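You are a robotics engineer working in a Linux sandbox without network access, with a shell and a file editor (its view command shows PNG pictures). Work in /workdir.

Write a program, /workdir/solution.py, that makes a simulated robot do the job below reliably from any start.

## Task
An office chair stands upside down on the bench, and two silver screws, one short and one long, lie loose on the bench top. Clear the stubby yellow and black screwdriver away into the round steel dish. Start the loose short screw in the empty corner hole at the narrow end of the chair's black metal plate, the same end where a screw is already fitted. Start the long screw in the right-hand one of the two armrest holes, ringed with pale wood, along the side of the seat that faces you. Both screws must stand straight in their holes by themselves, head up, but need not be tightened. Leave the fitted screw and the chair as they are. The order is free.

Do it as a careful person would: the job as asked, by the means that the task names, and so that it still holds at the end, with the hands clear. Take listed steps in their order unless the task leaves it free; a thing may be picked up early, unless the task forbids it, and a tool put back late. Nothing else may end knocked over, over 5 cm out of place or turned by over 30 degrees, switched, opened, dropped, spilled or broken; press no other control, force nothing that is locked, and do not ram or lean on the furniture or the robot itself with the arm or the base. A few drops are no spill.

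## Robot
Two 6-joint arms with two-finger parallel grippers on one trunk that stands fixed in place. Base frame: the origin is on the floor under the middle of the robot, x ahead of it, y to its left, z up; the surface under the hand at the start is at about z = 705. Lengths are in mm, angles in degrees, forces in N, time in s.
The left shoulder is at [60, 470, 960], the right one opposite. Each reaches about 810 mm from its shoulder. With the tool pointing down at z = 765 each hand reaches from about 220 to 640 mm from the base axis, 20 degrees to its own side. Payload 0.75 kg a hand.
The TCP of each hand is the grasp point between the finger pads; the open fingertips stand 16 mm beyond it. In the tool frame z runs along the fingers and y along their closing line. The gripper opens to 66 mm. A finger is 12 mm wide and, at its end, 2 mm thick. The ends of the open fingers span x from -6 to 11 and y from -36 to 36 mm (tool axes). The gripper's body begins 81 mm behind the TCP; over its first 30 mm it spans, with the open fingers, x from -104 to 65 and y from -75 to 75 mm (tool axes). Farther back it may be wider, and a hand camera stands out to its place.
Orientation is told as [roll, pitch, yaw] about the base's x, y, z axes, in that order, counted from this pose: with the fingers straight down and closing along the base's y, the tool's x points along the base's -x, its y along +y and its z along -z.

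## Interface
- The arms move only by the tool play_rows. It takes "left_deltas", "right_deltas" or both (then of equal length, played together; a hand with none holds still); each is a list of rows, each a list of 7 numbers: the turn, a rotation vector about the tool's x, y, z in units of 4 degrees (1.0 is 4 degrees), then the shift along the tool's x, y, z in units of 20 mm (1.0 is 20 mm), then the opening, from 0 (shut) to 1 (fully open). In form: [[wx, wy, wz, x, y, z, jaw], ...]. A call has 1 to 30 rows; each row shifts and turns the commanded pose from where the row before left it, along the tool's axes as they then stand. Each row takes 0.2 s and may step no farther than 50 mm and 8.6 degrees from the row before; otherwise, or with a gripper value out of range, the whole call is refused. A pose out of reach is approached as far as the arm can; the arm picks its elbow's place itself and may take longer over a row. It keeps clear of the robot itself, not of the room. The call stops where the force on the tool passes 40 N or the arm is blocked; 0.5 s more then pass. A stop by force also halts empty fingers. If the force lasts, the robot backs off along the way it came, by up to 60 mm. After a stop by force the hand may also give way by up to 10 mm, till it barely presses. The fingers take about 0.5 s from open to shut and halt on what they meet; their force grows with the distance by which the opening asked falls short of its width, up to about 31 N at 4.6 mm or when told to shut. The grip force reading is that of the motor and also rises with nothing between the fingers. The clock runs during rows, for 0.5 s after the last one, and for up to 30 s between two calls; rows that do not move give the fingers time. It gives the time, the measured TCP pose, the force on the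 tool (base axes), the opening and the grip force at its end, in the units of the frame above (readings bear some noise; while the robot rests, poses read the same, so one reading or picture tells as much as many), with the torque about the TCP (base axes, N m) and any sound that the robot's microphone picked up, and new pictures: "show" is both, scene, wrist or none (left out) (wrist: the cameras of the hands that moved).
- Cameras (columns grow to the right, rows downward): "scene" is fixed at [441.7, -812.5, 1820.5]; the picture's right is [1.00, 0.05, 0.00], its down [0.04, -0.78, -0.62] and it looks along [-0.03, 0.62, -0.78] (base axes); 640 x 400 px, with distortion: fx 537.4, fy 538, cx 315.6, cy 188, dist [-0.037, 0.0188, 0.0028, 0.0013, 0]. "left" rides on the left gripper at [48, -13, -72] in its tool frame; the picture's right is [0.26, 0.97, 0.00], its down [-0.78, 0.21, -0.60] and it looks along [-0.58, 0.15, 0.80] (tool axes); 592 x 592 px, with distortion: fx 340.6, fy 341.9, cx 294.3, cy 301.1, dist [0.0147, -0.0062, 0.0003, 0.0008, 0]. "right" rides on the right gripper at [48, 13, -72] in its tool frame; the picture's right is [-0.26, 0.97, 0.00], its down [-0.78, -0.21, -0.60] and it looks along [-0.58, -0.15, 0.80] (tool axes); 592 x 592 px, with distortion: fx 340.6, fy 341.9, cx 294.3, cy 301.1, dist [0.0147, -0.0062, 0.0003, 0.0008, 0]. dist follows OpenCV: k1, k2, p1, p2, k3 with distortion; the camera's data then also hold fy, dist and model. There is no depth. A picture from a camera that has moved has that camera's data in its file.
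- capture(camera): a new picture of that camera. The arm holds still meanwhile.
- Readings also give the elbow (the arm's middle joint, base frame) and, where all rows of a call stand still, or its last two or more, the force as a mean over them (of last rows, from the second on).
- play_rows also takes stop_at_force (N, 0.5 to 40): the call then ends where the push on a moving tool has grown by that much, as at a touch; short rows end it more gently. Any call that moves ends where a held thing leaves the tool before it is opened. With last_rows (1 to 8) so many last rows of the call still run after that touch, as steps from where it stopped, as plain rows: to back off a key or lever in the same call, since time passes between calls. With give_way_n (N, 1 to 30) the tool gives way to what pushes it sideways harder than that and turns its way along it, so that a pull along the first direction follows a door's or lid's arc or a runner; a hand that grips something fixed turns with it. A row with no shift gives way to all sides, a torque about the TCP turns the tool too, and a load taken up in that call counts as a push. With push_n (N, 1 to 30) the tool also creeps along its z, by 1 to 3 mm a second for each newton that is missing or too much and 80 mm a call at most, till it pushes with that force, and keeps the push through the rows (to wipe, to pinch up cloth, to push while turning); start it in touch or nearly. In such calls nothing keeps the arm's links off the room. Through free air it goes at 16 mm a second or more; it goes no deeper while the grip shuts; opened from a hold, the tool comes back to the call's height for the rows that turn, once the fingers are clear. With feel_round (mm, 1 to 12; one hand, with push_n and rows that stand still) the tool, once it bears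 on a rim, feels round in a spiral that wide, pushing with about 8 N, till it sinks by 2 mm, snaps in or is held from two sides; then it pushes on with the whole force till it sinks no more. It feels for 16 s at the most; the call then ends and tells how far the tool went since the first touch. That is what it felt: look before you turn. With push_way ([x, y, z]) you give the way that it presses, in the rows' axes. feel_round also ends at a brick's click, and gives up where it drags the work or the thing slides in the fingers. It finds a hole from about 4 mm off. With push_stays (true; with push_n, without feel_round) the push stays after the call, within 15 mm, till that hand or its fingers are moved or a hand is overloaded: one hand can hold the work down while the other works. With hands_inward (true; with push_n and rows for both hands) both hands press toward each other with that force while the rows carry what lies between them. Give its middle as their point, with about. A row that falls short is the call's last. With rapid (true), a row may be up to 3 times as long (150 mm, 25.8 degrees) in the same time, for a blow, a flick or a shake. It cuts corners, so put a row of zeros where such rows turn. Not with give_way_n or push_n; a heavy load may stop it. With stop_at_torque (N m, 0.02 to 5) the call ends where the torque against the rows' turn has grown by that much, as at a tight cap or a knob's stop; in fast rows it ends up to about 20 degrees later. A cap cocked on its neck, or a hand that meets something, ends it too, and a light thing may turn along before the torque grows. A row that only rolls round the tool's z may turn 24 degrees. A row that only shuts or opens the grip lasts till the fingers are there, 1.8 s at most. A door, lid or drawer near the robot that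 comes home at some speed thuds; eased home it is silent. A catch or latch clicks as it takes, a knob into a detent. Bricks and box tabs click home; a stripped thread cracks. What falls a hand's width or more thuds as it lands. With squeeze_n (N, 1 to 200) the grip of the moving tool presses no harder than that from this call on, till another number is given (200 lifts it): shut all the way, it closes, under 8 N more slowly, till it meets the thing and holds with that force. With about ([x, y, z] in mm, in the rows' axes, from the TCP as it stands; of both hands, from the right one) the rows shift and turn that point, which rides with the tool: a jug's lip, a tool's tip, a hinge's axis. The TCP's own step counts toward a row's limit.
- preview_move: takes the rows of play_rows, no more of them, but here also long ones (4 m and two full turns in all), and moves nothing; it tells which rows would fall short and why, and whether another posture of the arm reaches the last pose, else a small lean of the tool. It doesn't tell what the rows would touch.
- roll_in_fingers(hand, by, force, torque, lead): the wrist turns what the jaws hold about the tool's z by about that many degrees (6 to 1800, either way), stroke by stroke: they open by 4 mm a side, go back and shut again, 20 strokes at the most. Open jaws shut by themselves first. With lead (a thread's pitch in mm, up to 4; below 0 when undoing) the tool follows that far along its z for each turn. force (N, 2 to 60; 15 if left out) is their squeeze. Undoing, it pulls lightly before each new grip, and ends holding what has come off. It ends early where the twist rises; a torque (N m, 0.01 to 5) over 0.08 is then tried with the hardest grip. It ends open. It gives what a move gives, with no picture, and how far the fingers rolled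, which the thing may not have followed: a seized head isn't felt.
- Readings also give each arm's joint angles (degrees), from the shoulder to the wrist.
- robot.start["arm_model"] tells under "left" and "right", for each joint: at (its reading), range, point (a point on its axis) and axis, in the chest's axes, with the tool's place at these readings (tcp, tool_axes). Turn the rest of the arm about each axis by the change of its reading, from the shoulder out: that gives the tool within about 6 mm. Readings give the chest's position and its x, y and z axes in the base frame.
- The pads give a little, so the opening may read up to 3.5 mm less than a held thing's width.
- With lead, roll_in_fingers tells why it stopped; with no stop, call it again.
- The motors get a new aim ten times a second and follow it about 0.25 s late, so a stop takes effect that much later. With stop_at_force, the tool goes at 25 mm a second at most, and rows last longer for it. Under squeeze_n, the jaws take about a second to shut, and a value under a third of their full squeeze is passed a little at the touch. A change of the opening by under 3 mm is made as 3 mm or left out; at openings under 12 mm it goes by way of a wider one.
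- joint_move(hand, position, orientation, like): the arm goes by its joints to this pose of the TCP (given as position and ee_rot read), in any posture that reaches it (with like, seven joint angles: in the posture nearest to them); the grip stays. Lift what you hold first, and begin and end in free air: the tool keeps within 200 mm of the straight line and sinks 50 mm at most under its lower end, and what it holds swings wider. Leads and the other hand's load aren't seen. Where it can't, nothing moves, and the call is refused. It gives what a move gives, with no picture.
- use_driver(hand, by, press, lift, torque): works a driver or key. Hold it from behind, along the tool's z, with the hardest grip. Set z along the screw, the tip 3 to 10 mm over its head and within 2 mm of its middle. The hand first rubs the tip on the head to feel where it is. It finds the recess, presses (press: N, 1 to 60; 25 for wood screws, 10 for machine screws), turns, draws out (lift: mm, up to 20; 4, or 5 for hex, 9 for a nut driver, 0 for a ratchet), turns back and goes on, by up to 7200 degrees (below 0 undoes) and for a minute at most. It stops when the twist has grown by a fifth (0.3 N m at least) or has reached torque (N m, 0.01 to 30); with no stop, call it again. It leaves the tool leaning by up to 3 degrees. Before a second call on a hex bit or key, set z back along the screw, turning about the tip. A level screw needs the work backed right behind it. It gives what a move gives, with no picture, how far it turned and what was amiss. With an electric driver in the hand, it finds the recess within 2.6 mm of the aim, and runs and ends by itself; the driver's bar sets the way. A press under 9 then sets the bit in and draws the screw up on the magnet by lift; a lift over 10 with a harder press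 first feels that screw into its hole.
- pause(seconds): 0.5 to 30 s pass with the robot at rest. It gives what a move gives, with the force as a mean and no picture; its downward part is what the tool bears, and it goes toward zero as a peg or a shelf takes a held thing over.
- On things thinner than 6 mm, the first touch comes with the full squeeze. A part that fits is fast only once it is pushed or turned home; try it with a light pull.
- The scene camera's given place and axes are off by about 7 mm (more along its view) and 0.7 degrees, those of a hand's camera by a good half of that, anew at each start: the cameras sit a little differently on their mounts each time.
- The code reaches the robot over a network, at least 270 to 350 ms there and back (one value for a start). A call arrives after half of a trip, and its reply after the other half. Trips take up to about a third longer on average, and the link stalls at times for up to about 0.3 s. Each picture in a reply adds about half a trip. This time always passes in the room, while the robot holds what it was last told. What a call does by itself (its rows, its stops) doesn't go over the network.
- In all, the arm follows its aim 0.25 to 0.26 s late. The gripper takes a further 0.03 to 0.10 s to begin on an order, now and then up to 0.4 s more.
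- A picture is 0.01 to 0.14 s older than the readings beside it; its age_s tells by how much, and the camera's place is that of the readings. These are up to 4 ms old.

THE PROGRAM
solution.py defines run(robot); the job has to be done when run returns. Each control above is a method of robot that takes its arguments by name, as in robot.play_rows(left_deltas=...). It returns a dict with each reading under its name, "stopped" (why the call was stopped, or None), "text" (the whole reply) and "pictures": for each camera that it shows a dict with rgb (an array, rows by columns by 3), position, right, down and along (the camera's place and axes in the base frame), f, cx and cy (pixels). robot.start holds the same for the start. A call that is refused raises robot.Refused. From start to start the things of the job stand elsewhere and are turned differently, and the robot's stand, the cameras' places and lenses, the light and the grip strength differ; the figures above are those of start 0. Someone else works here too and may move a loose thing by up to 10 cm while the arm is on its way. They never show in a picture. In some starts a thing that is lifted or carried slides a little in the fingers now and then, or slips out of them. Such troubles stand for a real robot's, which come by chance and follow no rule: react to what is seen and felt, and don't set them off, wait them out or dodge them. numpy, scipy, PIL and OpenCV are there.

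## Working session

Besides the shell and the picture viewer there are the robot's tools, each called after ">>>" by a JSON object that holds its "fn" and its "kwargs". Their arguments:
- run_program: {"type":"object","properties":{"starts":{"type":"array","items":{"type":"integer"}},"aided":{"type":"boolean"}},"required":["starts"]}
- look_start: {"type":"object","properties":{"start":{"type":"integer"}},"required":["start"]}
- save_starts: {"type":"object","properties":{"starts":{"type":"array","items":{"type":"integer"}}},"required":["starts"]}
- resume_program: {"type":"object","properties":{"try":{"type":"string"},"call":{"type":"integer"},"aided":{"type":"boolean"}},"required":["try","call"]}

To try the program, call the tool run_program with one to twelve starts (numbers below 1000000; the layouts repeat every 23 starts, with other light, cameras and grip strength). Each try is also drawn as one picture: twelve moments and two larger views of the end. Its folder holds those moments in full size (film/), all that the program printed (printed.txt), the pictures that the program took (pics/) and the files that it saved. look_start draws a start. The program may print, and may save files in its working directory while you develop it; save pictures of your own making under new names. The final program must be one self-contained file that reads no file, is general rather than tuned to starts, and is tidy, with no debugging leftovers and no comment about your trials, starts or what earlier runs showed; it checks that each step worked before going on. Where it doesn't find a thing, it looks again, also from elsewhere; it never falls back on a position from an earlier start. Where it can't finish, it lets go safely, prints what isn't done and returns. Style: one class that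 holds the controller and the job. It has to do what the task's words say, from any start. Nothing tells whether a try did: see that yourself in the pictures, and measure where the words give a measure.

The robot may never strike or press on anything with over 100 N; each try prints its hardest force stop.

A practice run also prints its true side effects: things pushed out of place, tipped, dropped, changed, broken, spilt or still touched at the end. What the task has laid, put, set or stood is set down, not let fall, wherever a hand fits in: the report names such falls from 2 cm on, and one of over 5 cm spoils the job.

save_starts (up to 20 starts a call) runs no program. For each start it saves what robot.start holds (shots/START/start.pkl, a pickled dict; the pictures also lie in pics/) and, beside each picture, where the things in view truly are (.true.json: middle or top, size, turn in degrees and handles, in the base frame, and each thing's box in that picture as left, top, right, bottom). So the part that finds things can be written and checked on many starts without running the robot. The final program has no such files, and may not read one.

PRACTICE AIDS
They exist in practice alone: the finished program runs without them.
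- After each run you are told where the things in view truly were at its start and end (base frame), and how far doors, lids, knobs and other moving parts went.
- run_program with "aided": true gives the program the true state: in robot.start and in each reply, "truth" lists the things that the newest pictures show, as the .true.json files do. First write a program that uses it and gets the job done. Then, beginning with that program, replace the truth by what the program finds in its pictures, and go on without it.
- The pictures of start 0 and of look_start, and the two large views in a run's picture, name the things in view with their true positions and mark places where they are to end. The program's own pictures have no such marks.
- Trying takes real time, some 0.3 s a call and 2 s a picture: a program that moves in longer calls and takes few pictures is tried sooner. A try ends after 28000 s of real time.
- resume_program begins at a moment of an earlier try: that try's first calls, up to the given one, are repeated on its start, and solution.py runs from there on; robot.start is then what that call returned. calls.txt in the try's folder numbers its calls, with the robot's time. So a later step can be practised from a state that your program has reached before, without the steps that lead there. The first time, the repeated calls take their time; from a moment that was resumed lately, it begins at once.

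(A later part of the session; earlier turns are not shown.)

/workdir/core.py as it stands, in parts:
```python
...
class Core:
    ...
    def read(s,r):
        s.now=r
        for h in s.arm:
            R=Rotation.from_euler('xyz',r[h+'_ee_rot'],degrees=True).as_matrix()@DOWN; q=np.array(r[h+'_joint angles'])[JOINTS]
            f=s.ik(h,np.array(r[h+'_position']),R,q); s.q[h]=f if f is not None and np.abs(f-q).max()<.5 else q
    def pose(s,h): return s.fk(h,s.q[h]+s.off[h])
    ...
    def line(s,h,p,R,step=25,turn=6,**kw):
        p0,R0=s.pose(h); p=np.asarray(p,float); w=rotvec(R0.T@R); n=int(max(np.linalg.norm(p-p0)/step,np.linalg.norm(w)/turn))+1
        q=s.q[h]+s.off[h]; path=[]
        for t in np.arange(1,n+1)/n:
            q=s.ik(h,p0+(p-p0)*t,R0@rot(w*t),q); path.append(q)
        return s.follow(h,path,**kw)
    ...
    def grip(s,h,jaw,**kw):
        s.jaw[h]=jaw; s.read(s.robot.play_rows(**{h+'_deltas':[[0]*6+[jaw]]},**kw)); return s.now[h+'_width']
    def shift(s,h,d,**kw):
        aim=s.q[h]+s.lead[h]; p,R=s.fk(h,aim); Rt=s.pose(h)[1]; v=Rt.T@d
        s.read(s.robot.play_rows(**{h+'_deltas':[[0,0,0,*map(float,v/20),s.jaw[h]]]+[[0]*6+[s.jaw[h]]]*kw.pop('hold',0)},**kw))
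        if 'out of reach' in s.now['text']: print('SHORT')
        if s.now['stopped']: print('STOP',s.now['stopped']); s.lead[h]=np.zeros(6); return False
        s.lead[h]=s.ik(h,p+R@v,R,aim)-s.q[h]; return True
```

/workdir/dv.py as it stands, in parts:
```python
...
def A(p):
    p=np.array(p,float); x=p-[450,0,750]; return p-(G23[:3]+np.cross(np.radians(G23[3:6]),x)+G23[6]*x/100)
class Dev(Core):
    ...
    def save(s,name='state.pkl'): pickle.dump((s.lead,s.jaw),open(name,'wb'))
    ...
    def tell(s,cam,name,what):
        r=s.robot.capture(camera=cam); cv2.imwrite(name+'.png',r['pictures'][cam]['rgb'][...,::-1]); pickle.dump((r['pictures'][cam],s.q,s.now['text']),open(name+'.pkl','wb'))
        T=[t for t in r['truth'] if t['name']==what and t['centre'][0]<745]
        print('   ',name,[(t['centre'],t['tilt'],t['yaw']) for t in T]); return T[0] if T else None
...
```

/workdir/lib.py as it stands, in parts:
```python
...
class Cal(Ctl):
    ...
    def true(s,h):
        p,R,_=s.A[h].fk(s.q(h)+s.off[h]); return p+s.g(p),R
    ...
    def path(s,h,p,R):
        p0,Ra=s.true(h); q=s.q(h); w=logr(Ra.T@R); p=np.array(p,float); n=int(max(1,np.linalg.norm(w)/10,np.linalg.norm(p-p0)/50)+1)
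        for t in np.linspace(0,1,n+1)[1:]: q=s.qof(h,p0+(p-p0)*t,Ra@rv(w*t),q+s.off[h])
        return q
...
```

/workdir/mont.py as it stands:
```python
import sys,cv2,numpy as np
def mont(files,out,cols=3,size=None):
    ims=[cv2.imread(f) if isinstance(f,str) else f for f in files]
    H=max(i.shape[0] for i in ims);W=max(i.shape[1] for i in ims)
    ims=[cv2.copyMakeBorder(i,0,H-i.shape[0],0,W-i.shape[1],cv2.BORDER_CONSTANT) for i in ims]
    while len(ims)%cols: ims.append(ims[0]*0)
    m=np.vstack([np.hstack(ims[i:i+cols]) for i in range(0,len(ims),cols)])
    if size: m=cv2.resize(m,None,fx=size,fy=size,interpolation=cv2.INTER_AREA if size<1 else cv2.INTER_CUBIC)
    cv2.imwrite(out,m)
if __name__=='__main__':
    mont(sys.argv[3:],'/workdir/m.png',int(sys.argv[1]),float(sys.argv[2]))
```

>>> {"fn": "resume_program", "kwargs": {"try": "022_start23", "call": 129, "aided": true}}

```text
start 23: the program ran to its end; ended at 224 s after 55 calls; force stops 1, the hardest at 40 N; side effects: none; picture: runs/023_start23/film.png
truly, at the start (base frame, mm): stubby screwdriver middle [515.0, -56.0, 801.0], turned -17.0 degrees; screw dish middle [298.0, -227.0, 718.0], turned 56.0 degrees; short screw middle [364.0, 169.0, 710.0], turned 0.0 degrees; near left plate hole top [641.0, 80.0, 780.0], turned -102.0 degrees; long screw middle [335.0, 86.0, 710.0], turned -90.0 degrees; near right armrest hole top [510.0, -65.0, 780.0], turned -102.0 degrees; castor middle [399.0, -2.0, 1167.0], turned -102.0 degrees; castor socket middle [567.0, -296.0, 1135.0], turned to 0.0 degrees (shut 0.0, open 360.0); gas lift middle [700.0, -27.0, 1061.0], slid to -0.0 (shut -100.0, open 0.0); five-star base middle [700.0, -27.0, 1120.0], turned to -0.0 degrees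 (shut 0.0, open 360.0); tilt housing middle [700.0, -34.0, 840.0], turned to -0.0 degrees (shut 0.0, open 12.0); red screwdriver middle [694.0, 143.0, 800.0], turned 174.0 degrees; tilt mechanism middle [700.0, -21.0, 803.0], turned -90.0 degrees; tension knob middle [700.0, -101.0, 852.0], turned to 360.0 degrees (shut 0.0, open 1440.0)
truly, at the end (base frame, mm): stubby screwdriver middle [298.0, -224.0, 726.0], turned 64.0 degrees; screw dish middle [298.0, -227.0, 718.0], turned 56.0 degrees; near left plate hole top [641.0, 80.0, 780.0], turned -102.0 degrees; long screw middle [513.0, -68.0, 796.0], turned 139.0 degrees; near right armrest hole top [510.0, -65.0, 780.0], turned -102.0 degrees; tilt housing middle [700.0, -34.0, 840.0], turned to -0.0 degrees (shut 0.0, open 12.0); tension knob middle [700.0, -101.0, 852.0], turned to 360.0 degrees (shut 0.0, open 1440.0); tilt mechanism middle [700.0, -21.0, 803.0], turned -90.0 degrees; chair seat middle [718.0, -13.0, 745.0], turned -102.0 degrees; height lever middle [797.0, -2.0, 845.0], turned to -0.0 degrees (shut 0.0, open 12.0); gas lift middle [700.0, -27.0, 1061.0], slid to -0.1 (shut -100.0, open 0.0); red screwdriver middle [694.0, 143.0, 800.0], turned 174.0 degrees; castor middle [399.0, -2.0, 1167.0], turned -102.0 degrees; five-star base middle [700.0, -27.0, 1120.0], turned to -0.0 degrees (shut 0.0, open 360.0); castor socket middle [567.0, -296.0, 1135.0], turned to 0.0 degrees (shut 0.0, open 360.0)
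truly, parts that move: castor socket turns from 0 (shut) to 360 (open) degrees: 0 at the start, 0 to 0 on the way, 0 at the end; gas lift slides from -100 (shut) to 0 (open) mm: -0 at the start, -0.1 to -0 on the way, -0.1 at the end; five-star base turns from 0 (shut) to 360 (open) degrees: -0 at the start, -0 to -0 on the way, -0 at the end; tilt housing turns from 0 (shut) to 12 (open) degrees: -0 at the start, -0 to -0 on the way, -0 at the end; tension knob turns from 0 (shut) to 1440 (open) degrees: 360 at the start, 360 to 360 on the way, 360 at the end; height lever turns from 0 (shut) to 12 (open) degrees: -0 at the start, -0 to -0 on the way, -0 at the end
[-0.2  0.2  0.2]
    a [([510.0, -62.0, 796.0], 13, 89.0)]
11.5
    b [([510.0, -64.0, 797.0], 6, 88.0)]
[2.5 0.1 1.3] 11.3 [-0.23, 0.29, 0.0] [25.6, 21.9, 6.9]
    c0 [([511.0, -63.0, 797.0], 7, 58.0)]
[ 1.7 -0.9  1.4] 11.3 [-0.15, 0.2, 0.04] [8.5, 4.7, 4.4]
    c1 [([511.0, -64.0, 797.0], 6, 27.0)]
[ 1.8 -1.3  1. ] 11.5 [-0.22, 0.28, 0.0] [26.7, 19.6, 7.6]
    c2 [([511.0, -64.0, 797.0], 7, -3.0)]
[ 0.9 -2.2  0.6] 11.5 [0.32, -0.37, -0.02] [-7.9, -14.0, 1.3]
    c3 [([511.0, -64.0, 797.0], 7, -33.0)]
[-0.  -2.1  0.8] 11.8 [0.11, -0.44, 0.06] [-23.3, -27.0, 0.9]
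    c4 [([511.0, -64.0, 797.0], 6, -67.0)]
STOP stopped in row 1 (right hand): the force on the tool passed its limit at 40 N (the readings are from after the stop); the commanded pose is now the measured one
[-2.   1.3  0.3] 11.3 [-0.09, 0.02, -0.04] [3.9, 4.9, 2.2]
    c5 [([510.0, -63.0, 797.0], 5, -102.0)]
[-0.6 -0.1  1.5] 11.3 [-0.31, 0.41, -0.02] [12.3, 10.3, 3.8]
    c6 [([511.0, -64.0, 798.0], 5, -132.0)]
[ 0.2 -0.3  2. ] 11.1 [-0.4, 0.31, 0.07] [11.4, 11.0, 2.4]
    c7 [([511.0, -65.0, 798.0], 5, -162.0)]
[ 0.8 -1.1  2. ] 11.1 [0.26, -0.21, 0.09] [-16.4, -16.2, -1.3]
    c8 [([511.0, -65.0, 798.0], 6, 166.0)]
[ 2.3 -1.3  1.9] 11.1 [-0.27, 0.3, 0.02] [18.9, 12.9, 3.4]
    c9 [([511.0, -65.0, 797.0], 7, 135.0)]
    d [([513.0, -68.0, 796.0], 16, 139.0)]
```

```bash
cd /workdir; grep -n capture runs/023_start23/calls.txt | sed -n '/^1[23][0-9]/p' | head; cat > solution.py <<'EOF'
import sys; sys.path.insert(0,'/workdir')
from dv import *
def run(robot):
    c=Dev(robot,'/workdir/runs/022_start23/state.pkl'); h='right'; N='long screw'; c.jaw[h]=.5
    g=np.array([0,0,8.]); head=A([510,-65,812])+[-1.5,-1.5,0]
    def roll(a,**kw):
        n=int(abs(a)/15)+1; c.read(robot.play_rows(right_deltas=[[0,0,a/n/4,0,0,0,c.jaw[h]]]*n+[[0]*6+[c.jaw[h]]],**kw))
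        if kw: print([l for l in c.now['text'].split('\n') if not l.startswith(('right_','left_','chest','clock'))])
    def servo(n,dz=0):
        for i in range(n):
            p,Rn=c.pose(h); e=p+Rn@g-head
            if np.hypot(*e[:2])<.6: break
            c.shift(h,np.r_[-.5*e[:2],dz])
        return e
    roll(-138); print(servo(6)); c.tell(h,'a',N); c.grip(h,0); c.grip(h,0); print(c.now['right_width']); c.tell(h,'b',N)
    for k in range(7):
        roll(43,push_n=3); p,Rn=c.pose(h); print(p+Rn@g-head,c.now['right_width'],c.now['right_torque'],c.now['right_ft_force']); c.tell(h,f'c{k}',N)
    c.grip(h,.4); robot.pause(seconds=3); c.tell(h,'d',N); c.save()
EOF
```

```text
129:129 164.7 s capture
132:132 169.1 s capture
135:135 171.7 s capture
```

>>> {"fn": "resume_program", "kwargs": {"try": "022_start23", "call": 129, "aided": true}}

```text
start 23: the program ran to its end; ended at 198 s after 28 calls; force stops 0; side effects: none; picture: runs/024_start23/film.png
truly, at the start (base frame, mm): stubby screwdriver middle [515.0, -56.0, 801.0], turned -17.0 degrees; screw dish middle [298.0, -227.0, 718.0], turned 56.0 degrees; short screw middle [364.0, 169.0, 710.0], turned 0.0 degrees; near left plate hole top [641.0, 80.0, 780.0], turned -102.0 degrees; long screw middle [335.0, 86.0, 710.0], turned -90.0 degrees; near right armrest hole top [510.0, -65.0, 780.0], turned -102.0 degrees; castor middle [399.0, -2.0, 1167.0], turned -102.0 degrees; castor socket middle [567.0, -296.0, 1135.0], turned to 0.0 degrees (shut 0.0, open 360.0); gas lift middle [700.0, -27.0, 1061.0], slid to -0.0 (shut -100.0, open 0.0); five-star base middle [700.0, -27.0, 1120.0], turned to -0.0 degrees (shut 0.0, open 360.0); tilt housing middle [700.0, -34.0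, 840.0], turned to -0.0 degrees (shut 0.0, open 12.0); red screwdriver middle [694.0, 143.0, 800.0], turned 174.0 degrees; tilt mechanism middle [700.0, -21.0, 803.0], turned -90.0 degrees; tension knob middle [700.0, -101.0, 852.0], turned to 360.0 degrees (shut 0.0, open 1440.0)
truly, at the end (base frame, mm): stubby screwdriver middle [298.0, -224.0, 726.0], turned 64.0 degrees; screw dish middle [298.0, -227.0, 718.0], turned 56.0 degrees; near left plate hole top [641.0, 80.0, 780.0], turned -102.0 degrees; long screw middle [513.0, -65.0, 796.0], turned 136.0 degrees; near right armrest hole top [510.0, -65.0, 780.0], turned -102.0 degrees; tilt mechanism middle [700.0, -21.0, 803.0], turned -90.0 degrees; tilt housing middle [700.0, -34.0, 840.0], turned to -0.0 degrees (shut 0.0, open 12.0); tension knob middle [700.0, -101.0, 852.0], turned to 360.0 degrees (shut 0.0, open 1440.0); chair seat middle [718.0, -13.0, 745.0], turned -102.0 degrees; height lever middle [797.0, -2.0, 845.0], turned to -0.0 degrees (shut 0.0, open 12.0); red screwdriver middle [694.0, 143.0, 800.0], turned 174.0 degrees; gas lift middle [700.0, -27.0, 1061.0], slid to -0.1 (shut -100.0, open 0.0); castor middle [399.0, -2.0, 1167.0], turned -102.0 degrees; five-star base middle [700.0, -27.0, 1120.0], turned to -0.0 degrees (shut 0.0, open 360.0); castor socket middle [567.0, -296.0, 1135.0], turned to 0.0 degrees (shut 0.0, open 360.0)
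truly, parts that move: castor socket turns from 0 (shut) to 360 (open) degrees: 0 at the start, 0 to 0 on the way, 0 at the end; gas lift slides from -100 (shut) to 0 (open) mm: -0 at the start, -0.1 to -0 on the way, -0.1 at the end; five-star base turns from 0 (shut) to 360 (open) degrees: -0 at the start, -0 to -0 on the way, -0 at the end; tilt housing turns from 0 (shut) to 12 (open) degrees: -0 at the start, -0 to -0 on the way, -0 at the end; tension knob turns from 0 (shut) to 1440 (open) degrees: 360 at the start, 360 to 360 on the way, 360 at the end; height lever turns from 0 (shut) to 12 (open) degrees: -0 at the start, -0 to -0 on the way, -0 at the end
[ 1.   1.6 -1.5]
    a [([510.0, -62.0, 796.0], 13, 89.0)]
10.1
    b [([510.0, -65.0, 797.0], 3, 88.0)]
["right joints allow a turn about the tool's z of: [270.0, -80.0]"]
[ 2.2  0.9 -5.2] 9.9 [-0.27, 0.27, 0.07] [-8.3, -7.4, 5.9]
    c0 [([511.0, -65.0, 797.0], 4, 44.0)]
["right joints allow a turn about the tool's z of: [220.0, -120.0]"]
[ 4.   0.  -5.8] 9.9 [-0.44, 0.43, 0.06] [-11.2, -11.3, 10.3]
    c1 [([511.0, -65.0, 797.0], 7, 0.0)]
["right joints allow a turn about the tool's z of: [180.0, -160.0]"]
[ 5.5  1.3 -7.3] 9.2 [0.29, -0.21, 0.02] [-11.2, -11.8, 6.0]
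    c2 [([512.0, -64.0, 797.0], 8, -50.0)]
["right joints allow a turn about the tool's z of: [140.0, -200.0]"]
[ 7.2 -1.  -8.3] 9.0 [-0.45, 0.22, 0.07] [-12.4, -14.6, 8.3]
    c3 [([513.0, -65.0, 797.0], 12, -96.0)]
["right joints allow a turn about the tool's z of: [90.0, -250.0]"]
[ 7.4 -2.5 -9.6] 8.8 [-0.49, 0.54, 0.12] [8.0, 3.7, 14.2]
    c4 [([513.0, -66.0, 796.0], 13, -139.0)]
["right joints allow a turn about the tool's z of: [50.0, -290.0]"]
[  1.9  -0.7 -10.5] 8.4 [-0.57, 0.55, 0.05] [12.3, 11.4, 8.8]
    c5 [([510.0, -64.0, 797.0], 1, 172.0)]
["right joints allow a turn about the tool's z of: [10.0, -330.0]"]
[  2.5   0.8 -11.1] 8.2 [-0.18, 0.47, 0.04] [-5.9, -6.1, 10.4]
    c6 [([511.0, -64.0, 797.0], 4, 130.0)]
    d [([513.0, -65.0, 796.0], 11, 136.0)]
```

```bash
cd /workdir; sed -n '130,140p' runs/024_start23/calls.txt; cat > solution.py <<'EOF'
import sys; sys.path.insert(0,'/workdir')
from dv import *
def run(robot):
    c=Dev(robot,'/workdir/runs/022_start23/state.pkl'); h='right'; N='long screw'; c.jaw[h]=.5
    g=np.array([0,0,8.]); head=A([510,-65,812])+[-1,-.5,0]
    def roll(a,**kw):
        n=int(abs(a)/15)+1; c.read(robot.play_rows(right_deltas=[[0,0,a/n/4,0,0,0,c.jaw[h]]]*n+[[0]*6+[c.jaw[h]]],**kw))
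    def servo(n,dz=0):
        for i in range(n):
            p,Rn=c.pose(h); e=p+Rn@g-head
            if np.hypot(*e[:2])<.6: break
            c.shift(h,np.r_[-.5*e[:2],dz])
        return e
    roll(-138); print(servo(6)); c.tell(h,'a',N); c.grip(h,0); c.grip(h,0); print(c.now['right_width']); c.tell(h,'b',N)
    for k in range(4):
        r=robot.roll_in_fingers(hand=h,by=360,lead=1); c.read(r)
        print([l for l in r['text'].split('\n') if not l.startswith(('right_','left_','chest','clock'))]); p,Rn=c.pose(h); print(p+Rn@g-head,r['right_width'],c.q[h]); c.tell(h,f'c{k}',N)
    robot.pause(seconds=3); c.tell(h,'d',N); c.save()
EOF
```

```text
130 167.8 s play_rows
131 168.8 s play_rows
132 169.8 s play_rows
133 170.9 s play_rows
134 171.9 s play_rows
135 172.9 s play_rows
136 173.9 s play_rows
137 174.2 s capture
138 175.5 s play_rows
139 176.5 s play_rows
140 176.8 s capture
```

>>> {"fn": "resume_program", "kwargs": {"try": "022_start23", "call": 129, "aided": true}}

```text
start 23: the program ran to its end; ended at 298 s after 17 calls; force stops 0; side effects: screw long is still touched; picture: runs/025_start23/film.png
truly, at the start (base frame, mm): stubby screwdriver middle [515.0, -56.0, 801.0], turned -17.0 degrees; screw dish middle [298.0, -227.0, 718.0], turned 56.0 degrees; short screw middle [364.0, 169.0, 710.0], turned 0.0 degrees; near left plate hole top [641.0, 80.0, 780.0], turned -102.0 degrees; long screw middle [335.0, 86.0, 710.0], turned -90.0 degrees; near right armrest hole top [510.0, -65.0, 780.0], turned -102.0 degrees; castor middle [399.0, -2.0, 1167.0], turned -102.0 degrees; castor socket middle [567.0, -296.0, 1135.0], turned to 0.0 degrees (shut 0.0, open 360.0); gas lift middle [700.0, -27.0, 1061.0], slid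 to -0.0 (shut -100.0, open 0.0); five-star base middle [700.0, -27.0, 1120.0], turned to -0.0 degrees (shut 0.0, open 360.0); tilt housing middle [700.0, -34.0, 840.0], turned to -0.0 degrees (shut 0.0, open 12.0); red screwdriver middle [694.0, 143.0, 800.0], turned 174.0 degrees; tilt mechanism middle [700.0, -21.0, 803.0], turned -90.0 degrees; tension knob middle [700.0, -101.0, 852.0], turned to 360.0 degrees (shut 0.0, open 1440.0)
truly, at the end (base frame, mm): stubby screwdriver middle [298.0, -224.0, 726.0], turned 64.0 degrees; screw dish middle [298.0, -227.0, 718.0], turned 56.0 degrees; near left plate hole top [641.0, 80.0, 780.0], turned -102.0 degrees; long screw middle [509.0, -68.0, 797.0], turned -158.0 degrees; near right armrest hole top [510.0, -65.0, 780.0], turned -102.0 degrees; tilt mechanism middle [700.0, -21.0, 803.0], turned -90.0 degrees; tilt housing middle [700.0, -34.0, 840.0], turned to -0.0 degrees (shut 0.0, open 12.0); tension knob middle [700.0, -101.0, 852.0], turned to 360.0 degrees (shut 0.0, open 1440.0); chair seat middle [718.0, -13.0, 745.0], turned -102.0 degrees; height lever middle [797.0, -2.0, 845.0], turned to -0.0 degrees (shut 0.0, open 12.0); gas lift middle [700.0, -27.0, 1061.0], slid to -0.2 (shut -100.0, open 0.0); red screwdriver middle [694.0, 143.0, 800.0], turned 174.0 degrees; castor middle [399.0, -2.0, 1167.0], turned -102.0 degrees; five-star base middle [700.0, -27.0, 1120.0], turned to -0.0 degrees (shut 0.0, open 360.0); castor socket middle [568.0, -296.0, 1135.0], turned to 0.0 degrees (shut 0.0, open 360.0)
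truly, parts that move: castor socket turns from 0 (shut) to 360 (open) degrees: 0 at the start, 0 to 0 on the way, 0 at the end; gas lift slides from -100 (shut) to 0 (open) mm: -0 at the start, -0.2 to -0 on the way, -0.2 at the end; five-star base turns from 0 (shut) to 360 (open) degrees: -0 at the start, -0 to -0 on the way, -0 at the end; tilt housing turns from 0 (shut) to 12 (open) degrees: -0 at the start, -0 to -0 on the way, -0 at the end; tension knob turns from 0 (shut) to 1440 (open) degrees: 360 at the start, 360 to 360 on the way, 360 at the end; height lever turns from 0 (shut) to 12 (open) degrees: -0 at the start, -0 to -0 on the way, -0 at the end
[-0.6 -0.2 -3.2]
    a [([510.0, -62.0, 796.0], 13, 89.0)]
10.9
    b [([511.0, -65.0, 798.0], 3, 86.0)]
['fingers rolled: 291.0', 'strokes: 3', 'stopped: the grip shut on nothing']
[ -3.9  -4.  -13.4] 8.0 [ 42.3  59.5  41.3  -0.4  74.4 175.2]
    c0 [([507.0, -67.0, 796.0], 16, -148.0)]
['fingers rolled: 3.0', 'strokes: 3', 'stopped: the arm has no room for the strokes']
[ -4.1  -7.3 -17.6] 6.9 [ 41.7  59.1  43.    0.7  73.2 175.3]
    c1 [([509.0, -68.0, 797.0], 11, -167.0)]
['fingers rolled: 3.0', 'strokes: 3', 'stopped: the arm has no room for the strokes']
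[ -5.1  -7.7 -17.6] 6.7 [ 41.6  58.6  43.8   1.   72.7 175.3]
    c2 [([508.0, -68.0, 796.0], 16, -159.0)]
['fingers rolled: 3.0', 'strokes: 3', 'stopped: the arm has no room for the strokes']
[ -6.   -9.8 -17.9] 7.1 [ 41.5  57.9  45.4   1.2  71.9 172.5]
    c3 [([509.0, -68.0, 796.0], 12, -159.0)]
    d [([509.0, -68.0, 797.0], 12, -158.0)]
```

```bash
cd /workdir; python3 - <<'EOF'
import json,glob,collections
names=collections.defaultdict(list)
for f in sorted(glob.glob('shots/*/pics/*.true.json')):
    for t in json.load(open(f))['things']:
        names[t['name']].append((f.split('/')[1],t))
for n,v in names.items(): print(n,len(v),sorted(set(k for _,t in v for k in t)))
for s,t in names['short screw']:
    if t['centre'][2]>750: print(s,{k:v for k,v in t.items() if k!='box'})
EOF
```

```text
stubby screwdriver 117 ['box', 'centre', 'foot_top_z', 'name', 'size', 'tilt', 'yaw']
screw dish 117 ['box', 'centre', 'foot_top_z', 'name', 'size', 'tilt', 'yaw']
short screw 147 ['box', 'centre', 'foot_top_z', 'name', 'size', 'tilt', 'yaw']
near left plate hole 117 ['name', 'size', 'top', 'yaw']
long screw 117 ['box', 'centre', 'foot_top_z', 'name', 'size', 'tilt', 'yaw']
near right armrest hole 117 ['name', 'size', 'top', 'yaw']
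castor 165 ['box', 'centre', 'foot_top_z', 'name', 'size', 'tilt', 'yaw']
castor socket 102 ['axis', 'box', 'centre', 'moves', 'name', 'now', 'pivot', 'shut_open']
gas lift 117 ['axis', 'box', 'centre', 'moves', 'name', 'now', 'shut_open']
five-star base 117 ['axis', 'box', 'centre', 'moves', 'name', 'now', 'pivot', 'shut_open']
tension knob 108 ['axis', 'box', 'centre', 'handles', 'moves', 'name', 'now', 'pivot', 'shut_open']
tilt housing 105 ['axis', 'box', 'centre', 'moves', 'name', 'now', 'pivot', 'shut_open']
red screwdriver 54 ['box', 'centre', 'foot_top_z', 'name', 'size', 'tilt', 'yaw']
tilt mechanism 90 ['box', 'centre', 'foot_top_z', 'name', 'size', 'tilt', 'yaw']
chair seat 63 ['box', 'centre', 'foot_top_z', 'name', 'size', 'tilt', 'yaw']
height lever 27 ['axis', 'box', 'centre', 'handles', 'moves', 'name', 'now', 'pivot', 'shut_open']
spray bottle trigger 3 ['axis', 'box', 'centre', 'handles', 'moves', 'name', 'now', 'pivot', 'shut_open']
rubber mallet 3 ['box', 'centre', 'foot_top_z', 'handles', 'name', 'size', 'tilt', 'yaw']
spray bottle 3 ['box', 'centre', 'foot_top_z', 'name', 'size', 'tilt', 'yaw']
10 {'name': 'short screw', 'centre': [709.0, -20.0, 779.0], 'size': [13.0, 13.0, 26.0], 'yaw': -82.0, 'tilt': 0, 'foot_top_z': [766.0, 792.0]}
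10 {'name': 'short screw', 'centre': [709.0, -20.0, 779.0], 'size': [13.0, 13.0, 26.0], 'yaw': -82.0, 'tilt': 0, 'foot_top_z': [766.0, 792.0]}
10 {'name': 'short screw', 'centre': [709.0, -20.0, 779.0], 'size': [13.0, 13.0, 26.0], 'yaw': -82.0, 'tilt': 0, 'foot_top_z': [766.0, 792.0]}
14 {'name': 'short screw', 'centre': [664.0, -268.0, 779.0], 'size': [13.0, 13.0, 26.0], 'yaw': -127.0, 'tilt': 0, 'foot_top_z': [766.0, 792.0]}
14 {'name': 'short screw', 'centre': [664.0, -268.0, 779.0], 'size': [13.0, 13.0, 26.0], 'yaw': -127.0, 'tilt': 0, 'foot_top_z': [766.0, 792.0]}
14 {'name': 'short screw', 'centre': [664.0, -268.0, 779.0], 'size': [13.0, 13.0, 26.0], 'yaw': -127.0, 'tilt': 0, 'foot_top_z': [766.0, 792.0]}
2 {'name': 'short screw', 'centre': [709.0, 30.0, 779.0], 'size': [13.0, 13.0, 26.0], 'yaw': -82.0, 'tilt': 0, 'foot_top_z': [766.0, 792.0]}
2 {'name': 'short screw', 'centre': [709.0, 30.0, 779.0], 'size': [13.0, 13.0, 26.0], 'yaw': -82.0, 'tilt': 0, 'foot_top_z': [766.0, 792.0]}
2 {'name': 'short screw', 'centre': [709.0, 30.0, 779.0], 'size': [13.0, 13.0, 26.0], 'yaw': -82.0, 'tilt': 0, 'foot_top_z': [766.0, 792.0]}
20 {'name': 'short screw', 'centre': [664.0, -268.0, 779.0], 'size': [13.0, 13.0, 26.0], 'yaw': -127.0, 'tilt': 0, 'foot_top_z': [766.0, 792.0]}
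20 {'name': 'short screw', 'centre': [664.0, -268.0, 779.0], 'size': [13.0, 13.0, 26.0], 'yaw': -127.0, 'tilt': 0, 'foot_top_z': [766.0, 792.0]}
20 {'name': 'short screw', 'centre': [664.0, -268.0, 779.0], 'size': [13.0, 13.0, 26.0], 'yaw': -127.0, 'tilt': 0, 'foot_top_z': [766.0, 792.0]}
24 {'name': 'short screw', 'centre': [709.0, 80.0, 779.0], 'size': [13.0, 13.0, 26.0], 'yaw': -82.0, 'tilt': 0, 'foot_top_z': [766.0, 792.0]}
24 {'name': 'short screw', 'centre': [709.0, 80.0, 779.0], 'size': [13.0, 13.0, 26.0], 'yaw': -82.0, 'tilt': 0, 'foot_top_z': [766.0, 792.0]}
24 {'name': 'short screw', 'centre': [709.0, 80.0, 779.0], 'size': [13.0, 13.0, 26.0], 'yaw': -82.0, 'tilt': 0, 'foot_top_z': [766.0, 792.0]}
28 {'name': 'short screw', 'centre': [664.0, -268.0, 779.0], 'size': [13.0, 13.0, 26.0], 'yaw': -127.0, 'tilt': 0, 'foot_top_z': [766.0, 792.0]}
28 {'name': 'short screw', 'centre': [664.0, -268.0, 779.0], 'size': [13.0, 13.0, 26.0], 'yaw': -127.0, 'tilt': 0, 'foot_top_z': [766.0, 792.0]}
28 {'name': 'short screw', 'centre': [664.0, -268.0, 779.0], 'size': [13.0, 13.0, 26.0], 'yaw': -127.0, 'tilt': 0, 'foot_top_z': [766.0, 792.0]}
30 {'name': 'short screw', 'centre': [759.0, 80.0, 779.0], 'size': [13.0, 13.0, 26.0], 'yaw': -82.0, 'tilt': 0, 'foot_top_z': [766.0, 792.0]}
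30 {'name': 'short screw', 'centre': [759.0, 80.0, 779.0], 'size': [13.0, 13.0, 26.0], 'yaw': -82.0, 'tilt': 0, 'foot_top_z': [766.0, 792.0]}
30 {'name': 'short screw', 'centre': [759.0, 80.0, 779.0], 'size': [13.0, 13.0, 26.0], 'yaw': -82.0, 'tilt': 0, 'foot_top_z': [766.0, 792.0]}
6 {'name': 'short screw', 'centre': [709.0, 30.0, 779.0], 'size': [13.0, 13.0, 26.0], 'yaw': -82.0, 'tilt': 0, 'foot_top_z': [766.0, 792.0]}
6 {'name': 'short screw', 'centre': [709.0, 30.0, 779.0], 'size': [13.0, 13.0, 26.0], 'yaw': -82.0, 'tilt': 0, 'foot_top_z': [766.0, 792.0]}
6 {'name': 'short screw', 'centre': [709.0, 30.0, 779.0], 'size': [13.0, 13.0, 26.0], 'yaw': -82.0, 'tilt': 0, 'foot_top_z': [766.0, 792.0]}
8 {'name': 'short screw', 'centre': [709.0, 80.0, 779.0], 'size': [13.0, 13.0, 26.0], 'yaw': -82.0, 'tilt': 0, 'foot_top_z': [766.0, 792.0]}
8 {'name': 'short screw', 'centre': [709.0, 80.0, 779.0], 'size': [13.0, 13.0, 26.0], 'yaw': -82.0, 'tilt': 0, 'foot_top_z': [766.0, 792.0]}
8 {'name': 'short screw', 'centre': [709.0, 80.0, 779.0], 'size': [13.0, 13.0, 26.0], 'yaw': -82.0, 'tilt': 0, 'foot_top_z': [766.0, 792.0]}
9 {'name': 'short screw', 'centre': [709.0, -20.0, 779.0], 'size': [13.0, 13.0, 26.0], 'yaw': -82.0, 'tilt': 0, 'foot_top_z': [766.0, 792.0]}
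9 {'name': 'short screw', 'centre': [709.0, -20.0, 779.0], 'size': [13.0, 13.0, 26.0], 'yaw': -82.0, 'tilt': 0, 'foot_top_z': [766.0, 792.0]}
9 {'name': 'short screw', 'centre': [709.0, -20.0, 779.0], 'size': [13.0, 13.0, 26.0], 'yaw': -82.0, 'tilt': 0, 'foot_top_z': [766.0, 792.0]}
```

```bash
cd /workdir; sed -n '101,106p' runs/021_start23/calls.txt; cat > solution.py <<'EOF'
import sys; sys.path.insert(0,'/workdir')
from dv import *
def run(robot):
    c=Dev(robot,'/workdir/runs/021_start23/state.pkl'); h='left'; N='long screw'
    c.tell(h,'a',N)
    for j in (.3,): c.grip(h,j); print(c.now['left_width']); c.tell(h,'b',N)
    for k in range(3): robot.pause(seconds=2); c.tell(h,f'c{k}',N)
    c.grip(h,.6); p,R=c.pose(h); c.line(h,p-R[:,2]*30,R,step=8); c.tell(h,'d',N); robot.pause(seconds=30); c.tell(h,'e',N)
EOF
```

```text
101 126.2 s play_rows
102 126.5 s capture
103 127.6 s play_rows
104 127.9 s capture
105 129.8 s play_rows
106 130.1 s capture
```

>>> {"fn": "resume_program", "kwargs": {"try": "021_start23", "call": 104, "aided": true}}

```text
start 23: the program ran to its end; ended at 175 s after 14 calls; force stops 0; side effects: none; picture: runs/026_start23/film.png
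truly, at the start (base frame, mm): stubby screwdriver middle [515.0, -56.0, 801.0], turned -17.0 degrees; screw dish middle [298.0, -227.0, 718.0], turned 56.0 degrees; short screw middle [364.0, 169.0, 710.0], turned 0.0 degrees; near left plate hole top [641.0, 80.0, 780.0], turned -102.0 degrees; long screw middle [335.0, 86.0, 710.0], turned -90.0 degrees; near right armrest hole top [510.0, -65.0, 780.0], turned -102.0 degrees; castor middle [399.0, -2.0, 1167.0], turned -102.0 degrees; castor socket middle [567.0, -296.0, 1135.0], turned to 0.0 degrees (shut 0.0, open 360.0); gas lift middle [700.0, -27.0, 1061.0], slid to -0.0 (shut -100.0, open 0.0); five-star base middle [700.0, -27.0, 1120.0], turned to -0.0 degrees (shut 0.0, open 360.0); tilt housing middle [700.0, -34.0, 840.0], turned to -0.0 degrees (shut 0.0, open 12.0); red screwdriver middle [694.0, 143.0, 800.0], turned 174.0 degrees; tilt mechanism middle [700.0, -21.0, 803.0], turned -90.0 degrees; tension knob middle [700.0, -101.0, 852.0], turned to 360.0 degrees (shut 0.0, open 1440.0)
truly, at the end (base frame, mm): stubby screwdriver middle [298.0, -224.0, 726.0], turned 64.0 degrees; screw dish middle [298.0, -227.0, 718.0], turned 56.0 degrees; short screw middle [364.0, 169.0, 710.0], turned 0.0 degrees; near left plate hole top [641.0, 80.0, 780.0], turned -102.0 degrees; long screw middle [510.0, -64.0, 797.0], turned 156.0 degrees; near right armrest hole top [510.0, -65.0, 780.0], turned -102.0 degrees; tilt housing middle [700.0, -34.0, 840.0], turned to -0.0 degrees (shut 0.0, open 12.0); tension knob middle [700.0, -101.0, 852.0], turned to 360.0 degrees (shut 0.0, open 1440.0); tilt mechanism middle [700.0, -21.0, 803.0], turned -90.0 degrees; chair seat middle [718.0, -13.0, 745.0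], turned -102.0 degrees; gas lift middle [700.0, -27.0, 1061.0], slid to -0.0 (shut -100.0, open 0.0); height lever middle [797.0, -2.0, 845.0], turned to -0.0 degrees (shut 0.0, open 12.0); red screwdriver middle [694.0, 143.0, 800.0], turned 174.0 degrees; castor middle [399.0, -2.0, 1167.0], turned -102.0 degrees; five-star base middle [700.0, -27.0, 1120.0], turned to -0.0 degrees (shut 0.0, open 360.0); castor socket middle [567.0, -296.0, 1135.0], turned to 0.0 degrees (shut 0.0, open 360.0)
truly, parts that move: castor socket turns from 0 (shut) to 360 (open) degrees: 0 at the start, 0 to 0 on the way, 0 at the end; gas lift slides from -100 (shut) to 0 (open) mm: -0 at the start, -0 to -0 on the way, -0 at the end; five-star base turns from 0 (shut) to 360 (open) degrees: -0 at the start, -0 to -0 on the way, -0 at the end; tilt housing turns from 0 (shut) to 12 (open) degrees: -0 at the start, -0 to -0 on the way, -0 at the end; tension knob turns from 0 (shut) to 1440 (open) degrees: 360 at the start, 360 to 360 on the way, 360 at the end; height lever turns from 0 (shut) to 12 (open) degrees: -0 at the start, -0 to -0 on the way, -0 at the end
    a [([510.0, -64.0, 798.0], 2, 154.0)]
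19.5
    b [([510.0, -64.0, 797.0], 3, 156.0)]
    c0 [([510.0, -64.0, 797.0], 3, 156.0)]
    c1 [([510.0, -64.0, 797.0], 3, 156.0)]
    c2 [([510.0, -64.0, 797.0], 3, 156.0)]
    d [([510.0, -64.0, 797.0], 3, 156.0)]
    e [([510.0, -64.0, 797.0], 3, 156.0)]
```

```bash
cd /workdir; python3 mont.py 4 0.8 shots/{0,2,5,9}/pics/000_left.png shots/{0,2,5,9}/pics/000_right.png shots/{4,14,15,12}/pics/000_right.png
```

```text
(no output)
```

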